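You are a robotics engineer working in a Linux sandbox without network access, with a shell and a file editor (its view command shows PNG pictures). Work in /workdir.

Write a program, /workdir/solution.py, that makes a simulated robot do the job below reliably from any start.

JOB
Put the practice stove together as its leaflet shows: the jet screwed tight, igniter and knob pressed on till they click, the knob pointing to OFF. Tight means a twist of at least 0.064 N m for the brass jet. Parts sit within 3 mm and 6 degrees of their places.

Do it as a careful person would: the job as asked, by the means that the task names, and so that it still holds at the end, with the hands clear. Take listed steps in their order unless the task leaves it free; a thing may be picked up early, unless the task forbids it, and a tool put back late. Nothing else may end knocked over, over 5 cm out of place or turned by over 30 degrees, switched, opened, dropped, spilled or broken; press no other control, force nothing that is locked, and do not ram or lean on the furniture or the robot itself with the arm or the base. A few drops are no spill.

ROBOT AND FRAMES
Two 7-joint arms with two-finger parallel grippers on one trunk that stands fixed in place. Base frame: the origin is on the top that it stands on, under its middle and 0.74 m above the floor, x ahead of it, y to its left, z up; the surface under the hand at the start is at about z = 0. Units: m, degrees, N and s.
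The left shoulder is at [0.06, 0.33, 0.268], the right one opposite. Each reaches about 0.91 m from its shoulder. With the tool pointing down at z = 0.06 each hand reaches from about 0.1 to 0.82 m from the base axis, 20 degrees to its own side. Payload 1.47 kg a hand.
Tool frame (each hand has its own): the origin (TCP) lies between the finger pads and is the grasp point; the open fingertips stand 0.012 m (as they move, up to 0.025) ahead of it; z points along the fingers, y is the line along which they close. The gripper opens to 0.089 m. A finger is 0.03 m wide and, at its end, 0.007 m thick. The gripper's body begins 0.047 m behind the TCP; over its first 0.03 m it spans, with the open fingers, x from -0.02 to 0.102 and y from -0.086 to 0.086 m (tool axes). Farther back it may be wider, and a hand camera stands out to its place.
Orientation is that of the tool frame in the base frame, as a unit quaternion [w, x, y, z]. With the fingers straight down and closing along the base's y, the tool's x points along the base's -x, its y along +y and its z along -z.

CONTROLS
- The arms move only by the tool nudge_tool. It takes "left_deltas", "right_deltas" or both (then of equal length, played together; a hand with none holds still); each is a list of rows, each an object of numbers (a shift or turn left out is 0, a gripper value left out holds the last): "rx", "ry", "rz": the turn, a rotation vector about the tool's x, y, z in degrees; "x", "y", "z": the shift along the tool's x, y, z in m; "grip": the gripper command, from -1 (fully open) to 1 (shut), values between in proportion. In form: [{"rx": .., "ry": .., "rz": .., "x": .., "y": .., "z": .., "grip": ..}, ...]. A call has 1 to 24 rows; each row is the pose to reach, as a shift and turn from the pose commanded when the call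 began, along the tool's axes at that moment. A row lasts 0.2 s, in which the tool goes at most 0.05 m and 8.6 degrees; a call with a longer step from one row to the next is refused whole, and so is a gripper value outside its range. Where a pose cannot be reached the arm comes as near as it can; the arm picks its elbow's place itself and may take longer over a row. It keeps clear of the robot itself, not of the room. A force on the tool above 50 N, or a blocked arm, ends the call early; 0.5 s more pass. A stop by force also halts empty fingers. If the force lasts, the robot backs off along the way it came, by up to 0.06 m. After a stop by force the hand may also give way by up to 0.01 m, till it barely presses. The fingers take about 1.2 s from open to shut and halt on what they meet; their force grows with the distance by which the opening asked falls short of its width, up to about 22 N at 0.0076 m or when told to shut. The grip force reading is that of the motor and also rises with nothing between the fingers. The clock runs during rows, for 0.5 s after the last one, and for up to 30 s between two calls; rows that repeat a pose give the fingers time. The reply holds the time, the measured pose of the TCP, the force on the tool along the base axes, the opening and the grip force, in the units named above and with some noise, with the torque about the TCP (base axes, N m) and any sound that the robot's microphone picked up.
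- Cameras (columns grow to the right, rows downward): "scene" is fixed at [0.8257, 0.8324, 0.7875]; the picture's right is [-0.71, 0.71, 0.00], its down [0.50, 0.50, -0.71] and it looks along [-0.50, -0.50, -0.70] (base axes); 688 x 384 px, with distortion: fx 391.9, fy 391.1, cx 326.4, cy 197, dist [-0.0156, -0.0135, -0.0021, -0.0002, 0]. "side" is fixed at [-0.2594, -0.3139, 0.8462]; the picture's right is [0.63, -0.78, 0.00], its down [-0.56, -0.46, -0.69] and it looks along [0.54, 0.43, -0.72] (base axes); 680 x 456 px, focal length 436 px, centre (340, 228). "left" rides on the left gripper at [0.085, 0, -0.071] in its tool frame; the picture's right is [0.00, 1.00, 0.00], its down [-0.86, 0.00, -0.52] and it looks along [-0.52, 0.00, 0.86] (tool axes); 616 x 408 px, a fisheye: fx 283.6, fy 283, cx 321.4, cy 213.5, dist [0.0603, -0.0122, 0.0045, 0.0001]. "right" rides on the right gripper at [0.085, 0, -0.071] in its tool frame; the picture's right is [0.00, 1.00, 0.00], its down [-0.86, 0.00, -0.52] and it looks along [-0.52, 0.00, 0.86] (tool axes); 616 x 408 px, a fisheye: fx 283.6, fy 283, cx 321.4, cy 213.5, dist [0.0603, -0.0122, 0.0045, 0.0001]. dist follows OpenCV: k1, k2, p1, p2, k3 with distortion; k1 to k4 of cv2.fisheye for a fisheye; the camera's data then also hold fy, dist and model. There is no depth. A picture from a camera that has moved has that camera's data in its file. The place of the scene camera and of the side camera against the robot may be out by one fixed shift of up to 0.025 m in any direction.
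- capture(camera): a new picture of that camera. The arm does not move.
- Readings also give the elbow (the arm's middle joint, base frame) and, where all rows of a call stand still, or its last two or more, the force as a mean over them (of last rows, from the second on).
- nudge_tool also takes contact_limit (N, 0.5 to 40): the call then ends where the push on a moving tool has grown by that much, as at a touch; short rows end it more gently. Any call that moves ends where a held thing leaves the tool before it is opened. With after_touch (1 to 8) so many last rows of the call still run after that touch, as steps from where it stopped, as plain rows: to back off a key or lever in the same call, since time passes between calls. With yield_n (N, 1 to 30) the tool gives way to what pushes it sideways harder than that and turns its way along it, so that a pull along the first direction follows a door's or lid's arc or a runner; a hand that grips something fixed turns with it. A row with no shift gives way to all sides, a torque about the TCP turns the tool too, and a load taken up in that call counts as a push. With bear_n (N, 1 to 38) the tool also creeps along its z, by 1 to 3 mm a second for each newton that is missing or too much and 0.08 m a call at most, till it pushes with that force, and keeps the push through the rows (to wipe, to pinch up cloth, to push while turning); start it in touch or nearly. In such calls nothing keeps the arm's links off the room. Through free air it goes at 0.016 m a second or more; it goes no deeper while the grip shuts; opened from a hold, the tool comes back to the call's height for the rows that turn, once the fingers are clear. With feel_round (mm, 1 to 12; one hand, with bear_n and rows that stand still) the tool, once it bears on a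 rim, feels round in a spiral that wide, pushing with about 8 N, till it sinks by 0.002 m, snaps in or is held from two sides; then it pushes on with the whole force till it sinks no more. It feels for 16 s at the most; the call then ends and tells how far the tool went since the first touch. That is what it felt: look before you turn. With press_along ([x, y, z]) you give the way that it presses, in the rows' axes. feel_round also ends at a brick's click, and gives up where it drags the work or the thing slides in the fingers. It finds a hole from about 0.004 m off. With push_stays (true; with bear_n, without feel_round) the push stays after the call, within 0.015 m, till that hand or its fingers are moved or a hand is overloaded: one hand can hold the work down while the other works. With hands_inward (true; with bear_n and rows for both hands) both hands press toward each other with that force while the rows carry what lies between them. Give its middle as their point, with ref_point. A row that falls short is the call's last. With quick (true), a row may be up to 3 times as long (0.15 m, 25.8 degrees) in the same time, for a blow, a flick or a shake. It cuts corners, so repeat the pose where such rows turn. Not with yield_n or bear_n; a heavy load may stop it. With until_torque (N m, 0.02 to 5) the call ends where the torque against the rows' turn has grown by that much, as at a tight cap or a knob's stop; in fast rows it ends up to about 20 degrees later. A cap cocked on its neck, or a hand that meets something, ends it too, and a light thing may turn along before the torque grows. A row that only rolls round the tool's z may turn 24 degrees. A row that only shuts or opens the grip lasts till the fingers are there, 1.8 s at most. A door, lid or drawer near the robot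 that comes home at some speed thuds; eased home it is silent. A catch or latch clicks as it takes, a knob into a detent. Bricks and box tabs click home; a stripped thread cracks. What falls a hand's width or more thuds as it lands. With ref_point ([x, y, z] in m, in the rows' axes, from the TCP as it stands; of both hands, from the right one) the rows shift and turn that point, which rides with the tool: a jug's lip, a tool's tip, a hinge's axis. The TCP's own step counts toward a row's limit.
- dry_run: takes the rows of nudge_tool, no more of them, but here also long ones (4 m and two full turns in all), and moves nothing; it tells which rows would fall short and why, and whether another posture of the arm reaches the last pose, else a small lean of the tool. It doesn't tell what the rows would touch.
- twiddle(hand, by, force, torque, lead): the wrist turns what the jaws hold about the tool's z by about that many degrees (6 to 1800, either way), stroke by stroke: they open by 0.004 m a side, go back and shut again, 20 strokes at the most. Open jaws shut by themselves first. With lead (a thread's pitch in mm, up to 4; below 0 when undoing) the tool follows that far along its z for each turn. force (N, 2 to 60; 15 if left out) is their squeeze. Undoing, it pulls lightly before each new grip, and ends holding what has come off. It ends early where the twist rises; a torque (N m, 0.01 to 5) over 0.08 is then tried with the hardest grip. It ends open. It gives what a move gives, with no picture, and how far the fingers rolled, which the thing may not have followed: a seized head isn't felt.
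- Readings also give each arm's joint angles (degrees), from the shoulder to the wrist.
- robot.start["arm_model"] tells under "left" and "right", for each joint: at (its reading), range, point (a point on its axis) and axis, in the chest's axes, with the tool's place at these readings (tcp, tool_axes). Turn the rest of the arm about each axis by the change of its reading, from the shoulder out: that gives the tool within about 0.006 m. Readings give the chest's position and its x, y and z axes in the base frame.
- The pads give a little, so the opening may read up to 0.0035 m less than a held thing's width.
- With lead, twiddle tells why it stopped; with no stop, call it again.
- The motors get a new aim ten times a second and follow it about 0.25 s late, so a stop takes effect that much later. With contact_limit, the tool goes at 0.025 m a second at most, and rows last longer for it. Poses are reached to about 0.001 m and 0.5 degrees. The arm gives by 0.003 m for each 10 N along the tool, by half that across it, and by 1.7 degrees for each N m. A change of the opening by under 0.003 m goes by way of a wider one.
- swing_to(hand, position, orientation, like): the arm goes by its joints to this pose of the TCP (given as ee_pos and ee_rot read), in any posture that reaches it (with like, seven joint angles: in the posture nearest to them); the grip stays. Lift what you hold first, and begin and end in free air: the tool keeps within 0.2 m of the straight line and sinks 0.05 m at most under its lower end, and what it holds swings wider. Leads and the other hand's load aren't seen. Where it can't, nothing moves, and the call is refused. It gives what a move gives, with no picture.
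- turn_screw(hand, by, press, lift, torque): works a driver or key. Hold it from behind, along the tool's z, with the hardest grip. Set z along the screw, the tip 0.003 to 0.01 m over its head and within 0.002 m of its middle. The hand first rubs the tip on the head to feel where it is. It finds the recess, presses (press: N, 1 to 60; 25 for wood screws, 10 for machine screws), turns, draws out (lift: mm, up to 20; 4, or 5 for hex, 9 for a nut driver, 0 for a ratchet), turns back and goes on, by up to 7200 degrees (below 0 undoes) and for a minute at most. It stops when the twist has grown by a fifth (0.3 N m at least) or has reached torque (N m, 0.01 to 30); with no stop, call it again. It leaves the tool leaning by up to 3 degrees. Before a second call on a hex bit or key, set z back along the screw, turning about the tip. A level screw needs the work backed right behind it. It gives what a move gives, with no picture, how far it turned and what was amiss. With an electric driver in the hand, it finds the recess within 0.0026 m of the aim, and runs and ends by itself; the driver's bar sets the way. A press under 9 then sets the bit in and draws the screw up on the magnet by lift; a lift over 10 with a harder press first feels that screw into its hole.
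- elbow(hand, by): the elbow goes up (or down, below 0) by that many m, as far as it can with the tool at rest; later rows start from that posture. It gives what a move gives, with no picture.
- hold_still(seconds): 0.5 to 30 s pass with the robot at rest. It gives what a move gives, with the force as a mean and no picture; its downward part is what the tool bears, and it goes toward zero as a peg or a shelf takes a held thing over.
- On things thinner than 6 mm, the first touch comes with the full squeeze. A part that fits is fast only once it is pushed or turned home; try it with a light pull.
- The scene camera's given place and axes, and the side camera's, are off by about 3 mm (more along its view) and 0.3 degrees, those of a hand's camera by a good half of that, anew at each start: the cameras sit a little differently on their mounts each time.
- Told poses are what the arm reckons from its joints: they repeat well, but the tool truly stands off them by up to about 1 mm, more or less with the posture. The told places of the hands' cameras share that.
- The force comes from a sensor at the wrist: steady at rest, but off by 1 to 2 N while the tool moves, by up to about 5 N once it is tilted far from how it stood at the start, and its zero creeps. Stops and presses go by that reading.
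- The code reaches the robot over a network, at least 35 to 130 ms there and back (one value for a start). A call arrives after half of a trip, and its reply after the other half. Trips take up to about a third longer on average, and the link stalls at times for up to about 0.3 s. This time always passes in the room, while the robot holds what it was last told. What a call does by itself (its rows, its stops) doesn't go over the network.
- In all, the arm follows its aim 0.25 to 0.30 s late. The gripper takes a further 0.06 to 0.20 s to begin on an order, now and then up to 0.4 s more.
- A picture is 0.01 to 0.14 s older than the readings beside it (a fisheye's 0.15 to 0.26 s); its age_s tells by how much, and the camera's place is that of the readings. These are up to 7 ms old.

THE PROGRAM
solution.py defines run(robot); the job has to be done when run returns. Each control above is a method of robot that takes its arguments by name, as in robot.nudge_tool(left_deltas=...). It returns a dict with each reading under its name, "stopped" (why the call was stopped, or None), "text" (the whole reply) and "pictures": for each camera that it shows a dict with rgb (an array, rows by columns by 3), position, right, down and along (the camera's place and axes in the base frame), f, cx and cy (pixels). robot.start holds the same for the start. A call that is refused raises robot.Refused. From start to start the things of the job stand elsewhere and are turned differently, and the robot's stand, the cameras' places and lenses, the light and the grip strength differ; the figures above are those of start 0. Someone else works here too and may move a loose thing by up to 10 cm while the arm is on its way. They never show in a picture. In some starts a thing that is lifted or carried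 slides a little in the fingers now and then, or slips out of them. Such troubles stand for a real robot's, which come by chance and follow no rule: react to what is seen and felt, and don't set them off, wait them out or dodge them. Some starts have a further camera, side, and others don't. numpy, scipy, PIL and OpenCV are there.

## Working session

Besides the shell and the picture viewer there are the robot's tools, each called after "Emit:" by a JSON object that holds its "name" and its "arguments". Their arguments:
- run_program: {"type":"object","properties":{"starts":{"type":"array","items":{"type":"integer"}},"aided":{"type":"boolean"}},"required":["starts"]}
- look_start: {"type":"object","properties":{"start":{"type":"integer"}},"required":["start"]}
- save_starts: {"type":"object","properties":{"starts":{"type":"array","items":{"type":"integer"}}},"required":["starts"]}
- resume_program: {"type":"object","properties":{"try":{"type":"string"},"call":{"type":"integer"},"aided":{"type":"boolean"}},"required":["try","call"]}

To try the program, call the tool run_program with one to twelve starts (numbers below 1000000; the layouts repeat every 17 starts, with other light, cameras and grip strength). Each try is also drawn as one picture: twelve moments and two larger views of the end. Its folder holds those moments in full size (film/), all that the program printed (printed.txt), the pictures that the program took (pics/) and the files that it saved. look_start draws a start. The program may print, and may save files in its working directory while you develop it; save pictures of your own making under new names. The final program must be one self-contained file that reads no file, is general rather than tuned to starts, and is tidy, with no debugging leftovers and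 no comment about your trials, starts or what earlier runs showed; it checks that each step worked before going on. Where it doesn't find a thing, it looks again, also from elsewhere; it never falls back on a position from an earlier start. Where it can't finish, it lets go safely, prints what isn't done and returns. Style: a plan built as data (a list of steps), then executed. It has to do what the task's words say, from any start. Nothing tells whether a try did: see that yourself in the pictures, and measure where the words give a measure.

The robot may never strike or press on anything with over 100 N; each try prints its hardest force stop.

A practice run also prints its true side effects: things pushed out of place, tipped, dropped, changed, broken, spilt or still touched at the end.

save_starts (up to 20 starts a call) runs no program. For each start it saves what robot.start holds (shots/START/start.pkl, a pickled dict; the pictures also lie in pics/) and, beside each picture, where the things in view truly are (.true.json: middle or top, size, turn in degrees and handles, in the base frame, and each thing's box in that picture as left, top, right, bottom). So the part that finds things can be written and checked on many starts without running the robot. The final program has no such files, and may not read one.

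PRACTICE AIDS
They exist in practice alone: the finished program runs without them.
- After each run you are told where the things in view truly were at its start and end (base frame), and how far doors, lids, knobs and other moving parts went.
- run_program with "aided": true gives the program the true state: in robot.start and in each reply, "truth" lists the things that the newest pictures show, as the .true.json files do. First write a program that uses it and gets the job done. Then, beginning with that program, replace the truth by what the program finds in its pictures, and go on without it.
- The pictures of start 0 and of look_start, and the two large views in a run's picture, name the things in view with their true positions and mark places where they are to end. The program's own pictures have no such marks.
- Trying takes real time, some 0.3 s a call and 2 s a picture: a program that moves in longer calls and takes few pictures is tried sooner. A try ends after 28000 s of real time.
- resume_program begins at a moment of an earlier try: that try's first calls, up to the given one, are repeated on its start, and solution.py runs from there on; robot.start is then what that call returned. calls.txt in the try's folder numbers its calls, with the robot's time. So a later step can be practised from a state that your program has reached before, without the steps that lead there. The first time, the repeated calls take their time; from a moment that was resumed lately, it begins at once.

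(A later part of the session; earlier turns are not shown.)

```bash
cd /workdir; cat src/60_bench.py
```

```text
# ---------------------------------------------------------------- keeping track of the things

TABLE_MIDDLE, TABLE_HALF, NEARBY = (0.3, 0.05), (0.6, 0.85), (0.22, 0.22)
# A match of a part with the pictures counts from the first merit on, and ends the search from the second.
LEAST_MERIT, PLAIN_MERIT = 0.4, 0.55
# Where each hand's camera looks straight down from: x, y toward the hand's own side, height.
FIRST_LOOKOUTS = [(0.2, 0.52, 0.42), (0.5, 0.42, 0.46), (0.46, 0.12, 0.46), (0.2, 0.1, 0.42)]
OTHER_LOOKOUTS = [(0.02, 0.6, 0.34), (0.33, 0.62, 0.34), (0.58, 0.5, 0.42), (0.35, 0.3, 0.34), (0.42, 0.0, 0.42),
                  (0.14, 0.05, 0.34)]


class Bench:
    """Where the things are, as far as the hands' cameras have shown.

    rough names the parts that were only seen from afar, doubts holds where to look for those that must be found
    anew, and seated the seat of each step that is done."""

    def __init__(self, rig, steps):
        self.rig, self.steps, self.prongs = rig, steps, [step for step in steps if step.part is PRONG]
        self.poses, self.rough, self.doubts, self.seated = {}, set(), {}, {}
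        self.table_edges = self.bare_spots = self.bare_room = None

    @property
    def stove(self):
        return self.poses[STOVE.name]

    def note(self, name, shape, pose):
        self.poses[name], self.rig.solids[name] = pose, shape.solids(pose)
        if shape is STOVE:
            for step, seat in self.seated.items():
                self.note(step.name, step.part, pose @ seat)
        if shape is HOLDER:
            for step, slot in zip(self.prongs, SLOTS):
                if step.name in self.rough:
                    self.note(step.name, PRONG, pose @ slot)

    def forget(self, name):
        self.rig.solids.pop(name, None)
        self.rough.discard(name)
        return self.poses.pop(name, None)

    def doubt(self, step, pose):
        """Notes that the part is to be looked for on whatever lies under this pose."""
        place = apply(pose, step.part.middle)
        over_stove = self.rig.solids[STOVE.name][0].distance(place * (1, 1, 0)) <= 0
        self.doubts[step.name] = np.r_[place[:2], min(place[2], 0.11 if over_stove else 0.03)]

    def fixtures(self, which=(STOVE, LEAFLET, HOLDER)):
        return [solid for fixture in which for solid in self.rig.solids.get(fixture.name, [])]

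    def screens(self):
        """The solids that may hide a loose part: the fixtures and the mounted parts, but for the hollow drip ring."""
        return self.fixtures() + [solid for step in self.seated if step.part is not DRIP_RING
                                  for solid in self.rig.solids[step.name]]

    def gaps(self, points, without=()):
        """How far the spots just above these points lie from the nearest known thing."""
        return np.min([solid.distance(points + 0.01 * UP) for solid in TRUNK + self.rig.obstacles(without)], axis=0)

    def relief(self, grid):
        """The height of the known things that a part could come to rest on."""
        return np.max([(solid.distance(grid + solid.pose[2, 3] * UP) < 0.008) * (solid.pose[2, 3] + solid.half[2])
                       for solid in self.rig.obstacles([LEAFLET.name])], axis=0)

    def on_table(self, points):
        return (points[..., :2] @ self.table_edges[:, :2].T + self.table_edges[:, 2]).max(-1) < 0.02

    def seats(self, step):
        """The step's seats that no other part of the same kind has taken."""
        taken = [seat for other, seat in self.seated.items() if other.part is step.part]
        return [self.stove @ seat for seat in step.seats if all(apart(seat, other) > 0.015 for other in taken)]

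    def ledges(self, step):
        spots = apply(self.stove, LEDGES)
        things = [solid for other in self.seated for solid in self.rig.solids[other.name]]
        return [spot for spot in spots if all(solid.distance(spot) > step.part.radius + 0.01 for solid in things)]

    def clear_spots(self, step, near):
        """For each hand a few free places on the table that it reaches with ease; roomy and near ones are preferred."""
        spots, chosen = self.bare_spots, []
        room = np.minimum(self.bare_room, self.gaps(spots, [step.name])) - step.part.radius
        cost = norm(spots - near, axis=1) + 15 * np.maximum(0, 0.06 - room)
        for arm in self.rig.arms:
            reach, enough = norm(spots[:, :2] - arm.chain.shoulder[:2], axis=1), len(chosen) + 4
            usable = (room > 0.025) & (reach > 0.24) & (reach < 0.52) & (spots[:, 0] > 0.1)
            for spot in spots[usable][np.argsort(cost[usable])]:
                if len(chosen) < enough and all(norm(spot - other) > 0.07 for other in chosen):
                    chosen.append(spot)
        return chosen

    # Taking pictures

    def look_over(self, lookouts):
        views = []
        for arm in self.rig.arms:
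            arm.set_opening(FULL_OPENING)
            for x, y, height in lookouts:
                if arm.go_to_any([camera_aimed(np.array([x, y * arm.side, 0]), height, yaw, 31)
                                  for yaw in range(0, 360, 30)]) is not None:
                    views.append(arm.look())
        return views

    def look_round(self, target, distance, count, arm=None):
        """Views of a point from several sides, by this arm or the nearer one, and by the other if need be."""
        views, arm = [], arm or min(self.rig.arms, key=lambda arm: norm((arm.chain.shoulder - target)[:2]))
        for arm in (arm, arm.other):
            first = yaw_of(arm.pose) + 180
            arm.set_opening(FULL_OPENING)
            for side in (0, 120, -120)[:count]:
                for slack, farther in ((15, 0), (45, 0.06), (90, 0.14)):
                    if arm.go_to_any([camera_aimed(target, distance + farther, first + side + turn, pitch)
                                      for turn in (0, -slack, slack) for pitch in (0, farther * 200)]) is not None:
                        views.append(arm.look())
                        break
            if len(views) >= min(count, 2):
                return views
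        raise Trouble("neither hand gets a view of the place")

    # The first look at everything

    def survey(self):
        """Finds the fixtures, sets both hands' cameras by the stove, and finds the parts."""
        self.rig.solids["unknown"] = [Solid.block(upright(), (0.25, 1), (-1, 1), (0, 0.27))]
        self.rig.call("nudge_tool", **{f"{arm.name}_deltas": arm.rows_to(moved(arm.pose, 0.05 * UP), 0.02)
                                       for arm in self.rig.arms})
        views, self.rough = self.look_over(FIRST_LOOKOUTS), {step.name for step in self.prongs}
        for fixture in (STOVE, LEAFLET, HOLDER):
            if not self.find_fixture(fixture, views):
                views += self.look_over(OTHER_LOOKOUTS)
                if not self.find_fixture(fixture, views):
                    raise Hopeless(f"the {fixture.name} is not to be seen")
        self.forget("unknown")
        for arm in reversed(self.rig.arms):
            self.calibrate(arm)
        for fixture in (LEAFLET, HOLDER):
            self.find_fixture(fixture, views)
        table = Overhead(views, [view.depth(self.rig.obstacles()) for view in views], TABLE_MIDDLE, TABLE_HALF, 0.003)
        bare = table.layer("table", 0) > 0.5
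        wide = table.cell * ndimage.distance_transform_edt(bare) > 0.02
        self.table_edges = ConvexHull(table.grid[wide, :2]).equations
        on_table = self.on_table(table.grid)
        for step in sorted(self.steps, key=lambda step: -step.part.radius):
            if step.name not in self.poses:
                score, pose = table.best(step.part.spots(upright(), "table")[:2], (0,),
                                         on_table & (self.gaps(table.grid) > 0.004))
                if score > 0.45:
                    self.note(step.name, step.part, pose)
                    if step.part.marks:
                        self.doubt(step, pose)
        self.rough = set(self.poses)
        room = table.cell * ndimage.distance_transform_edt(bare | (self.gaps(table.grid) < 0.015))
        self.bare_spots, self.bare_room = table.grid[::10, ::10].reshape(-1, 3), room[::10, ::10].ravel()

    def find_fixture(self, fixture, views):
        before = self.forget(fixture.name)
        depths = [view.depth(self.fixtures()) for view in views]
        score, pose = Overhead(views, depths, TABLE_MIDDLE, TABLE_HALF, 0.006).best(fixture.spots, range(0, 360, 3))
        found = fit(views, depths, fixture.pieces, pose, (0.005, 0.005, 0, 0, 0, 2))
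        seen = score * found.support > 0.05
        if seen or before is not None:
            self.note(fixture.name, fixture, found.pose if seen else before)
        return seen

    def calibrate(self, arm):
        """Measures how the camera sits on the hand, from views of the stove with the hand turned."""
        burner = apply(self.stove, (0, 0, STOVE_HEIGHT))
        views = self.look_round(burner, 0.24, 3, arm) + self.look_round(burner, 0.17, 1, arm)
        views = [view for view in views if view.arm is arm]
        change, support, *_ = solve_outlines(
            views, [view.depth() for view in views], STOVE.pieces,
            lambda change: [inv(view.told @ nudged(change[6:])) @ self.stove @ nudged(change) for view in views],
            (0.004, 0.004, 0, 0.1, 0.1, 2, 0.002, 0.002, 0.002, 0.2, 0.2, 0.2), 10)
        if support < 0.6:
            raise Trouble(f"the {arm.name} camera does not show the stove where it should be")
        arm.mount_error, arm.calibrated = nudged(change[6:]), True
        self.note(STOVE.name, STOVE, self.stove @ upright(*change[:2], yaw=change[5]))

    # Measuring things whose place is about known

    def silhouettes(self, view, steps):
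        """The pixels that these parts cover."""
        return view.fill([apply(self.poses[step.name], piece.points) for step in steps if step.name in self.poses
                          for piece in step.part.pieces], np.eye(4), 2)

    def sight_stove(self, views, held=False):
        prongs = [step for step in self.prongs if step in self.seated]
        depths = [view.depth(masked=self.silhouettes(view, prongs) | held) for view in views]
        found = fit(views, depths, STOVE.pieces, self.stove, (0.0007, 0.0007, 0, 0, 0, 0.2), 5)
        if found.support > 0.8 and found.count > 60:
            self.note(STOVE.name, STOVE, found.pose)

    def sight_holder(self, view):
        pose = self.poses[HOLDER.name]
        depth = view.depth(self.fixtures((STOVE, LEAFLET)), self.silhouettes(view, self.prongs))
        found = fit([view], [depth], HOLDER.pieces, pose, (0.004, 0.004, 0, 0, 0, 2), 10)
        if found.support > 0.7 and found.count > 100:
            self.note(HOLDER.name, HOLDER, found.pose)
        else:
            self.find_fixture(HOLDER, self.look_round(pose[:3, 3], 0.33, 3))

    def lay_on(self, step, views, depths, pose, spread):
        """Lays the part's outlines on the views; shifts and turns count along the base's axes."""
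        part, pieces = step.part, step.part.pieces
        if part is PRONG and tilt_of(pose) < 20:
            pieces = [replace(piece, lowest=0.03) for piece in pieces]
        if part is CAP and norm((pose - self.stove @ step.seats[0])[:3, 3]) < 0.005:
            pieces = [rim(21.5, 10.6, "light")]
        about = upright(*apply(pose, part.core.mean(0)))
        return max((fit(views, depths, pieces, pose @ upright(yaw=turn), spread, about=about)
                    for turn in ((0, 20, 40) if part is JET else (0,))), key=lambda found: found.support)

    def which_way_up(self, step, views, depths, found):
        """The fit or that of the part turned over, as the lines on its underside tell."""
        if not step.part.waist:
            return found
        turned_over = found.pose @ upside_down(2 * step.part.waist)
        other = self.lay_on(step, views, depths, turned_over, (0.002, 0.002, 0.002, 3, 3, 3))
        return other if other.key_support > found.key_support else found

    def tinted(self, step, views, depths, pose):
        """The share of the part, as far as it is in view, that shows its colour."""
        tints = np.concatenate([view.tints(step.part.colour, apply(pose, step.part.core), depth)
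                                for view, depth in zip(views, depths)])
        return tints.mean() if len(tints) > 3 else 0.5

    def sight(self, step, view):
        """Notes the exact place of a part that was seen from afar; False if it isn't about there."""
        part, pose = step.part, self.poses[step.name]
        if part is PRONG:
            self.sight_holder(view)
        else:
            overhead = Overhead([view], [view.depth(self.fixtures())], pose[:2, 3], [part.radius + 0.05] * 2, 0.001)
            score, place = overhead.best(part.spots(upright(), "table"), part.yaws(upright(), 6),
                                         norm(overhead.grid[..., :2] - pose[:2, 3], axis=-1) < 0.018)
            if score > 0.45:
                self.note(step.name, part, place)
        self.rough.discard(step.name)
        return self.refine(step, view)

    def refine(self, step, view):
        """Corrects the part's place by a close view; False if the view shows that it isn't there."""
        pose, depths = self.poses[step.name], [view.depth(self.screens())]
        grazing = view.pose[2, 3] - pose[2, 3] < 0.06
        spread = (0.002, 0.002, 0.001 * grazing, 0, 0, 4 if step.part.symmetry or tilt_of(pose) > 10 else 0)
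        found = self.lay_on(step, [view], depths, pose, spread)
        if found.support > 0.5 and found.count > 20:
            self.note(step.name, step.part, found.pose)
        plain = found.support > 0.7 and found.count > 40
        return plain or self.tinted(step, [view], depths, self.poses[step.name]) >= 0.5

    def sits_right(self, step, seat, arm, sides, lenience):
        """Whether views from several sides show the part in its seat, within the step's slack times lenience."""
        part = step.part
        views = self.look_round(apply(self.stove @ seat, part.core.mean(0)), 0.17, sides, arm)
        self.sight_stove(views)
        depths = [view.depth(self.fixtures()) for view in views]
        spread = (0.002, 0.002, 0.002, 3, 3, 3 if part.symmetry else 0)
        found = self.which_way_up(step, views, depths, self.lay_on(step, views, depths, self.stove @ seat, spread))
        off = inv(self.stove @ seat) @ found.pose
        shift = apply(off, part.middle) - part.middle
        misses = (norm(shift[:2]), abs(shift[2]), max(tilt_of(off), abs(yaw_of(off)) if part.symmetry else 0))
        return (min(found.support, found.key_support) > 0.35 and self.tinted(step, views, depths, found.pose) > 0.3
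                and np.all(np.divide(misses, step.slack) < lenience))

    # Finding a part that may lie anywhere and any way up

    def colour_depths(self, step, views):
        """The views' depths, without the other parts that have this one's colour."""
        others = [other for other in self.steps if other is not step and other.part.colour == step.part.colour]
        return [view.depth(self.screens(), self.silhouettes(view, others)) for view in views]

    def guesses(self, step, views, middle, half, cell, tried=()):
        """Likely poses of the part away from the places tried, as (score, pose, whether it rests flat).

        Only a near search tries all ways up."""
        part, found = step.part, []
        overhead = Overhead(views, self.colour_depths(step, views), middle, half, cell)
        untried = self.on_table(overhead.grid)
        for place in tried:
            untried &= norm((overhead.grid - place)[..., :2], axis=-1) > 0.03
        on_stove = self.rig.solids[STOVE.name][0].distance(overhead.grid + 0.01 * UP) < 0
        for height, ground, allowed in ((0, "table", untried), (STOVE_HEIGHT, "pale", untried & on_stove)):
            allowed = allowed & (self.gaps(overhead.grid + height * UP) > 0.004)
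            for rest in part.rests if allowed.any() else ():
                yaws = part.yaws(rest, 2000 * cell + 3)
                score, place = overhead.best(part.spots(rest, ground), yaws, allowed, height)
                found.append((score, place @ rest, True))
        if max(half) < 0.3:
            relief = self.relief(overhead.grid)
            for score, pose in overhead.tumble(part.colour, part.core, part.shell(), untried, relief)[:60]:
                if all(flat or norm(apply(pose, part.middle) - apply(other, part.middle)) > 0.008
                       or norm((pose - other)[:3, 2]) > 0.4 for _, other, flat in found):
                    found.append((score, pose, False))
        found = sorted((guess for guess in found if guess[0] > 0.2), key=lambda guess: -guess[0])
        return [guess for rank, guess in enumerate(found) if rank < 8 or guess[2]]

    def weigh(self, step, views, depths, pose, flat):
        """How well the views bear out a guess, and its fit; plain ways of lying count as likelier."""
        found = []
        for spread, bonus in [((0.003, 0.003, 0.003, 6, 6, 6), 0), ((0.003, 0.003, 0, 0, 0, 6), 0.06)][:1 + flat]:
            each = self.lay_on(step, views, depths, pose, spread)
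            in_view = min(1, each.count / (10 + 2500 * step.part.radius))
            merit = each.support * self.tinted(step, views, depths, each.pose) * in_view
            found.append((merit * min(1, 0.6 + each.key_support) + bonus - 0.1 * (tilt_of(each.pose) > 130), each))
        return max(found, key=lambda each: each[0])

    def turned_right(self, part, views, depths, found):
        """The fit of a nearly round part, turned about its axis to where its key pieces show best."""
        if not part.marks or found.key_support > 0.6:
            return found
        pieces = [piece if piece.key else replace(piece, tone=None) for piece in part.pieces]
        best = max((fit(views, depths, pieces, found.pose @ upright(yaw=yaw), (0, 0, 0, 0, 0, 5), 4)
                    for yaw in range(0, 360, 10)), key=lambda each: each.support * min(1, each.count / 30))
        return replace(found, pose=best.pose, key_support=best.key_support)

    def recognise(self, step, views, place):
        """How well close views show the part near this place, and its whole pose there."""
        part, depths = step.part, [view.depth(self.screens()) for view in views]
        guesses = self.guesses(step, views, place[:2], [part.radius + 0.045] * 2, min(0.001 + part.radius / 50, 0.003))
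        guesses += [(1, seat, True) for seat in self.seats(step) if norm((seat[:3, 3] - place)) < 0.07]
        found = [self.weigh(step, views, depths, pose, flat) for _, pose, flat in guesses]
        merit, best = max((each for each in found if norm((apply(each[1].pose, part.middle) - place)[:2]) < 0.07),
                          key=lambda each: each[0], default=(0, None))
        if merit < LEAST_MERIT:
            return 0, None
        best = self.turned_right(part, views, depths, self.which_way_up(step, views, depths, best))
        return merit, part.settled(best.pose)

    def lead(self, step, views, areas, tried):
        """The part's likeliest untried place in these areas, each a middle and half sizes; None if there is none."""
        depths = [view.depth(self.screens()) for view in views]
        leads = [(self.weigh(step, views, depths, pose, flat)[0] + 0.3 * score, pose) for middle, half in areas
                 for score, pose, flat in self.guesses(step, views, middle, half, 0.003, tried) if score > 0.35]
        return apply(max(leads, key=lambda each: each[0])[1], step.part.middle) if leads else None

    def close_in(self, step, place, tried):
        """Looks for the part from close by and follows what those views show; notes the best match, if there is one."""
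        merit, pose = 0, None
        for _ in range(3):
            if place is None:
                break
            views = self.look_round(place, 0.18 + step.part.radius / 2, 3)
            self.forget(step.name)
            merit, pose = max((merit, pose), self.recognise(step, views, place), key=lambda each: each[0])
            if merit > PLAIN_MERIT:
                break
            tried.append(place)
            place = self.lead(step, views, [(place[:2], NEARBY)], tried)
        if merit:
            self.note(step.name, step.part, pose)
        return merit > 0

    def search(self, step, near):
        """Looks for a part round the place where it was last, then over the whole table."""
        if self.close_in(step, near, []):
            return
        areas = [(TABLE_MIDDLE, TABLE_HALF), *((self.poses[each.name][:2, 3], NEARBY) for each in (STOVE, HOLDER))]
        areas += [] if near is None else [(near[:2], NEARBY)]
        for lookouts in (OTHER_LOOKOUTS, FIRST_LOOKOUTS):
            views, tried = self.look_over(lookouts), []
            if any(self.close_in(step, self.lead(step, views, areas, tried), tried) for _ in range(3)):
                return
        raise Hopeless(f"the {step.name} is not to be seen")

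    def locate(self, step):
        if step.name in self.doubts or step.name not in self.poses:
            self.search(step, self.doubts.get(step.name))
            self.doubts.pop(step.name, None)
```

```bash
cd /workdir; cat src/70_work.py
```

```text
# ---------------------------------------------------------------- choosing how to move a part

HOVER = 0.06
EDGE_TILT = 75
# Whether the wrist may flip over with the part, how much wider than the part the fingers open, and the tool's skew.
RESORTS = [(False, 0.014, 0), (True, 0.014, 0), (True, 0.005, 0), *((True, 0.005, skew) for skew in (12, 19, 26))]


@dataclass
class Errand:
    """An arm hovers in a posture, takes a part from source, and brings it by the posture end to goal.

    The fingers come with this opening. planned is the tool's pose in the part's frame, and grip the same as it
    turns out to be."""
    arm: Arm
    hold: Hold
    opening: float
    planned: np.ndarray
    source: np.ndarray
    posture: np.ndarray
    end: np.ndarray
    goal: np.ndarray
    to_seat: bool
    grip: np.ndarray = None


class Planner:
    """Finds errands for one step's part, and avoids those that have failed."""

    def __init__(self, bench, step):
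        self.rig, self.bench, self.step, self.part = bench.rig, bench, step, step.part
        self.failed, (self.wrist_may_flip, self.spare, self.skew) = [], RESORTS[0]

    def drawback(self, arm, posture, pose, to_seat):
        """A posture counts as worse if it is far off, has been tried in vain, or hides the part from the camera."""
        tried = [each.posture for each in self.failed if each.arm is arm and each.to_seat == to_seat
                 and each.posture[5] * posture[5] > 0 and apart(each.source, pose) < 0.03]
        if len(tried) > 1:
            return np.inf
        sight = np.linspace((arm.chain.pose(posture) @ CAMERA_MOUNT)[:3, 3], pose[:3, 3] + 0.005 * UP, 30)
        blocked = pose[2, 3] < STOVE_HEIGHT / 2 and self.rig.solids[STOVE.name][0].distance(sight).min() < 0.01
        return (np.abs(posture - arm.posture).max() / 300 + 0.7 * blocked
                + 1.5 * any(np.abs(posture - earlier).max() < 40 for earlier in tried))

    def errands(self, pose, grips, goals_for, to_seat):
        """Ways to take the part at this pose with one of the grips and bring it to one of that grip's goals.

        The handiest come first."""
        stack = [step for step in self.bench.seated if step.central and self.step.central]
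        beneath = [step for step in stack if step.part is DRIP_RING or apart(pose, self.bench.stove) < 0.018]
        at_source, at_goal = (self.rig.obstacles([step.name for step in (self.step, *near)])
                              for near in (beneath, stack))
        found = []
        for arm, width in itertools.product(self.rig.arms, {hold.width for hold, _ in grips}):
            balls, usable = hand_balls(width + self.spare), [each for each in grips if each[0].width == width]
            picks = [(cost + self.drawback(arm, posture, pose, to_seat), number, posture) for cost, number, posture
                     in arm.options([pose @ grip for _, grip in usable], balls, at_source, HOVER)]
            weighed = set()
            for cost, number, posture in sorted(picks, key=lambda pick: pick[0]):
                if (number, posture[5] > 0) in weighed or len(weighed) >= (8 if found else 20) or np.isinf(cost):
                    continue
                weighed.add((number, posture[5] > 0))
                hold, grip = usable[number]
                goals = goals_for(grip)
                ends = arm.options([goal @ grip for goal in goals], balls, at_goal, self.step.entry + 0.035,
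                                   None if self.wrist_may_flip else posture[5])
                found += [(cost + more + np.abs(end - posture).max() / 300,
                           Errand(arm, hold, width + self.spare, grip, pose, posture, end, goals[goal], to_seat))
                          for more, goal, end in ends]
        return [errand for _, errand in sorted(found, key=lambda each: each[0])]

    def first_passable(self, errands, leads_on=lambda goal: True):
        """The first of the errands for which the hand finds its way with the part."""
        blocked = []
        for errand in errands:
            if len(blocked) < 4 and not any(errand.posture is posture for posture in blocked) and leads_on(errand.goal):
                balls = np.vstack([hand_balls(errand.hold.width), self.part.balls(errand.planned)])
                if errand.arm.route(errand.posture, errand.end, balls, self.rig.obstacles([self.step.name]),
                                    errand.arm.other.rest):
                    return errand
                blocked.append(errand.posture)
        return None

    def seats(self, grip):
        """The poses that the part may have on the stove; a ring is held clear of the igniter and the sockets."""
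        turns = self.part.alike
        if self.part.bore:
            held_at = np.degrees(np.arctan2(grip[1, 3], grip[0, 3]))
            turns = [upright(yaw=bearing - held_at) for bearing in (90, 180, 270)]
        return [seat @ turn for seat in self.bench.seats(self.step) for turn in turns]

    def on_edge(self, grip, spots):
        """Poses, swung about the line of the fingers' closing, from which the part tips onto its foot when let go."""
        corners = np.vstack([self.part.corners, apply(grip, finger_shape(self.part.under_holds[0].width)[0])])
        swings = [frame(rotation=spin(side * EDGE_TILT * grip[:3, 1])) for side in (1, -1)]
        return [upright(*spot[:2], 0.001 - apply(swing, corners)[:, 2].min(), yaw) @ swing
                for swing in swings for spot in spots for yaw in range(0, 360, 30)]

    def onward(self, pose):
        """Errands that bring the part to its seat or else stand it up: on the stove's edge, or by tipping it over."""
        part = self.part
        errands = self.errands(pose, part.grips(part.holds[:1]), self.seats, True)
        if not errands and part is PRONG:
            return self.errands(pose, part.grips(part.side_holds), self.seats, True)
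        if not errands and tilt_of(pose) > 20:
            ledges = [upright(*spot, yaw) for spot in self.bench.ledges(self.step) for yaw in range(0, 360, 30)]
            errands = self.errands(pose, part.grips(part.side_holds), lambda _: ledges, False)
        if not errands and tilt_of(pose) > 110:
            spots = self.bench.clear_spots(self.step, pose[:3, 3])
            grips = part.grips(part.under_holds, (-40, 62)) if spots else []
            errands = self.errands(pose, grips, lambda grip: self.on_edge(grip, spots), False)
        return errands

    def to_better_place(self, pose):
        """An errand to a free place from where the part can go onward."""
        part = self.part
        goals = [upright(*spot, yaw) @ rest for spot in self.bench.clear_spots(self.step, pose[:3, 3])
                 for yaw in range(0, 360, 60) for rest in part.rests]
        choices = [part.grips(holds, leans, self.skew)
                   for leans in ((0,), (-8, 8, -15, 15), (-22, 22, -30, 30), (-38, 38, -45, 45))
                   for holds in (part.side_holds, part.holds[:1], part.holds[1:], part.under_holds)]
        serves = {}

        def leads_on(goal):
            if id(goal) not in serves:
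                serves[id(goal)] = bool(self.onward(goal))
            return serves[id(goal)]

        for grips in choices if goals else ():
            errand = self.first_passable(self.errands(pose, grips, lambda _: goals, False), leads_on)
            if errand:
                return errand
        return None

    def plan(self):
        """The next errand, by the first resort that offers one."""
        pose = self.bench.poses[self.step.name]
        for self.wrist_may_flip, self.spare, self.skew in RESORTS[:3 if self.part.bore else None]:
            errand = self.first_passable(self.onward(pose)) or self.to_better_place(pose)
            if errand:
                return errand
        self.failed = []
        raise OutOfReach("neither hand can get at it as it seems to lie")


# ---------------------------------------------------------------- moving a part

ROUNDS = 40
JET_LEAD = 1.25
JET_TORQUE = 0.12
JET_START = 0.0035


class Fitter:
    """Carries out one step, again and again until the part sits right."""

    def __init__(self, bench, step):
        self.rig, self.bench, self.step, self.part = bench.rig, bench, step, step.part
        self.planner, self.errand, self.mounts, self.rounds = Planner(bench, step), None, 0, 0

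    def hover(self):
        errand = self.errand = self.planner.plan()
        errand.arm.other.park()
        errand.arm.set_opening(errand.opening)
        if not errand.arm.travel(errand.posture):
            raise Trouble("the hand finds no way to it")
        return errand

    def pick(self):
        """Takes the part and lifts it."""
        bench, step = self.bench, self.step
        if step.name in bench.rough and not bench.sight(step, self.hover().arm.look()):
            raise Missing("it is not where it was")
        errand = self.hover()
        arm, width = errand.arm, errand.hold.width
        arm.move(drawn_back(errand.source @ errand.planned, HOVER))
        arm.approach(errand.source @ errand.planned)
        if not bench.refine(step, arm.look()):
            raise Missing("it is not where it was")
        errand.source = bench.poses[step.name]
        aim = errand.source @ errand.planned
        short = (aim - arm.pose)[:3, 3] @ aim[:3, 2]
        if short > 0.004:
            raise Trouble("the fingers did not get down to it")
        arm.move(moved(aim, -max(short, 0) * aim[:3, 2]))
        arm.nudge([{"grip": 1}])
        if not max(width - 0.004, 0.001) < arm.opening < width + 0.004:
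            raise Missing("the fingers did not close on it")
        off = inv(aim) @ arm.pose
        off[1, 3] *= bool(self.part.bore)
        errand.grip = errand.planned @ off
        bench.forget(step.name)
        arm.take(self.part.balls(errand.grip))
        arm.move(moved(arm.pose, HOVER * UP), 0.01)
        self.measure_grip(arm.look())

    def measure_grip(self, view):
        """Finds how the part now sits between the pads; it may have slid down and turned."""
        errand, loose = self.errand, 1 if self.part.bore else 0.3
        depths = [view.depth(masked=view.fill([piece.points for piece in STOVE.pieces], self.bench.stove, 3))]
        pads = view.tool @ frame((0, 0, fingertip(errand.hold.width) - 0.005))
        before = view.tool @ inv(errand.grip)
        spread = (0.0012, 0.0005, 0.002, 2 * loose, 2.5, 3 if self.part is CUP else loose)
        fits = [fit([view], depths, self.part.pieces,
                    moved(pads @ frame(rotation=spin((0, turn, 0))) @ inv(pads) @ before, -slide * UP), spread, 6, pads)
                for slide, turn in itertools.product((0, 0.005, 0.01, 0.015, 0.02), (0, -8, 8))]

        def merit(found):
            change = found.pose @ inv(before) @ pads
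            shift, turn = (change - pads)[:3, 3], norm(unspin((inv(pads) @ change)[:3, :3]))
            return ((found.support - 0.3) * found.count / max(np.mean([each.count for each in fits]), 1) - turn / 60
                    - abs(shift[2]) / 0.2 - norm(shift[:2]) / 0.03 - max(shift[2] - 0.001, 0) / 0.02)

        best = max(fits, key=merit)
        if best.support > 0.4:
            errand.grip = inv(best.pose) @ view.tool
            errand.arm.load = self.part.balls(errand.grip)

    def bring(self):
        """Carries the part over its goal, and measures there how it is held and where the goal is."""
        errand, arm = self.errand, self.errand.arm

        def above():
            return moved(errand.goal @ errand.grip, (self.step.entry + 0.035) * UP)

        if not arm.travel(errand.end) and arm.go_to_any([above()]) is None:
            raise Trouble("the hand finds no way with it")
        view = arm.look()
        self.measure_grip(view)
        if errand.to_seat:
            in_stove = inv(self.bench.stove) @ errand.goal
            self.bench.sight_stove([view], view.fill([self.part.corners], view.tool @ inv(errand.grip), 3))
            errand.goal = self.bench.stove @ in_stove
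        if norm(unspin(arm.pose[:3, :3].T @ above()[:3, :3])) > 5:
            arm.go_to_any([above()])

    def insert(self, aside):
        """Lowers the part into its seat. Where it lands on a rim it is pushed, then moved round till it sinks."""
        step, arm, seated = self.step, self.errand.arm, self.errand.goal @ self.errand.grip
        entered = seated[2, 3] + step.entered + self.errand.hold.short
        push = {"bear_n": step.force, "press_along": (-arm.pose[2, :3]).tolist()}
        aim = moved(seated, aside * np.cross(seated[:3, 1], UP))
        arm.settle(moved(aim, (step.entry + 0.008) * UP))
        arm.move(moved(aim, step.lowest * UP), 0.0025, contact_limit=3)
        if arm.pose[2, 3] > entered:
            arm.nudge([{}] * 8, **push)
        if arm.pose[2, 3] > entered or step.catches:
            arm.nudge([{}] * 2, feel_round=3 if step.catches else 5, **push)
        if arm.pose[2, 3] > entered or apart(arm.pose, seated) > 0.012:
            return False
        if not step.fasten and not step.catches and apart(arm.pose, seated) > 0.001:
            arm.move(moved(arm.pose, 0.001 * UP))
            arm.move(frame((*seated[:2, 3], arm.pose[2, 3]), seated[:3, :3]), 0.001, contact_limit=4)
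        return True

    def work_in(self):
        arm = self.errand.arm
        for aside in (0, 0.004, -0.004):
            self.bring()
            if self.insert(aside):
                return
            arm.move(moved(arm.pose, (self.step.entry + 0.02) * UP), 0.005)
        raise Trouble("it does not go in")

    def let_go(self, pose):
        """Leaves the part at this pose, which is yet to be checked."""
        arm = self.errand.arm
        opening = arm.opening + (0.006 if self.part.bore else 0.01)
        self.bench.note(self.step.name, self.part, pose)
        self.bench.doubt(self.step, pose)
        arm.take(None)
        arm.set_opening(opening)
        if self.errand.hold in self.part.under_holds:
            arm.move(moved(arm.pose, -1.4 * self.part.radius * arm.pose[:3, 2] * (1, 1, 0)), 0.005, contact_limit=4)
        arm.withdraw(HOVER)
        self.errand = None

    def set_down(self):
        errand = self.errand
        if self.part is PRONG and tilt_of(errand.goal) < 5:
            self.work_in()
        else:
            self.bring()
            errand.arm.settle(moved(errand.goal @ errand.grip, (self.step.entry + 0.008) * UP))
            errand.arm.move(moved(errand.goal @ errand.grip, -0.003 * UP), 0.0025, contact_limit=3)
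        self.let_go(errand.goal)

    def mount(self):
        bench, step, errand = self.bench, self.step, self.errand
        seat, self.rig.heard = inv(bench.stove) @ errand.goal, ""
        self.work_in()
        bench.doubt(step, errand.goal)
        if step.fasten:
            step.fasten(errand)
        self.let_go(errand.goal)
        lenience, self.mounts = min(1 + 0.15 * self.mounts, 1.45), self.mounts + 1
        if step.slack and not any(bench.sits_right(step, seat, errand.arm, sides, lenience) for sides in (2, 3)):
            raise (Hopeless if step.fasten else Trouble)(f"the {step.name} does not sit right")
        bench.doubts.pop(step.name)
        bench.seated[step] = seat

    def free_hand(self):
        """After a mishap, puts back what the hand holds, or else lowers it where it is, and draws the hand away."""
        errand, arm = self.errand, self.errand.arm
        if arm.held_width is None:
            self.errand = None
            arm.set_opening(max(arm.opening, errand.opening))
            arm.withdraw(np.clip(0.2 - arm.pose[2, 3], 0, HOVER))
        elif errand.goal is not errand.source:
            errand.goal, errand.end, errand.to_seat = errand.source, errand.posture, False
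            arm.move(moved(arm.pose, np.clip(0.17 - arm.pose[2, 3], 0, HOVER) * UP), 0.01)
            self.set_down()
        else:
            for _ in range(6):
                if arm.move(moved(arm.pose, -0.06 * UP), 0.005, contact_limit=3):
                    break
            self.let_go(arm.pose @ inv(errand.grip))

    def attempt(self):
        self.bench.locate(self.step)
        self.pick()
        if self.errand.to_seat:
            self.mount()
        else:
            self.set_down()

    def learn_from(self, trouble):
        print(f"{self.step.name}: {trouble}")
        if isinstance(trouble, Dropped):
            self.errand.arm.take(None)
            self.bench.doubt(self.step, trouble.tool @ inv(self.errand.grip))
        elif self.errand:
            self.planner.failed.append(replace(self.errand))
        if isinstance(trouble, Missing):
            self.bench.doubt(self.step, self.bench.poses[self.step.name])

    def perform(self):
        """True once the part sits right; False if it is out of reach for now."""
        while self.step not in self.bench.seated:
            self.rounds += 1
            if self.rounds > ROUNDS + 3 * bool(self.errand):
                raise Hopeless(f"the {self.step.name} could not be put in place")
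            try:
                if self.errand:
                    self.free_hand()
                else:
                    self.attempt()
            except MISHAPS as trouble:
                self.learn_from(trouble)
                if isinstance(trouble, OutOfReach) and not self.errand:
                    self.rounds += 4
                    return False
        return True


def press_till_click(errand):
    """Presses until the part has clicked and stays so when let go; each further try grips it a little higher."""
    arm, seated = errand.arm, errand.goal @ errand.planned
    arm.take(None)
    for force in (8, 12, 16):
        arm.nudge([{"grip": 1}])
        arm.nudge([{}] * 5, bear_n=force)
        arm.set_opening(errand.hold.width + 0.01)
        if arm.rig.heard.rfind("snap") > arm.rig.heard.rfind("pop"):
            return
        arm.move(moved(arm.pose, 0.01 * UP))
        arm.settle(moved(seated, 0.002 * UP))
    raise Trouble("it does not click")


def screw_tight(errand):
    """Takes a new grip that is square on the thread, then turns until the twist rises with the jet right down."""
    arm, seated = errand.arm, errand.goal @ errand.planned
    arm.take(None)
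    arm.set_opening(errand.hold.width + 0.008)
    arm.settle(moved(seated, JET_START * UP))
    for _ in range(4):
        reply = arm.rig.call("twiddle", hand=arm.name, by=720, lead=JET_LEAD, torque=JET_TORQUE)
        if "torque asked for" in (reply["stopped"] or ""):
            if arm.pose[2, 3] < seated[2, 3] + 0.002:
                return
            arm.rig.call("twiddle", hand=arm.name, by=-270, lead=-JET_LEAD)
    raise Trouble("it does not come tight")
```

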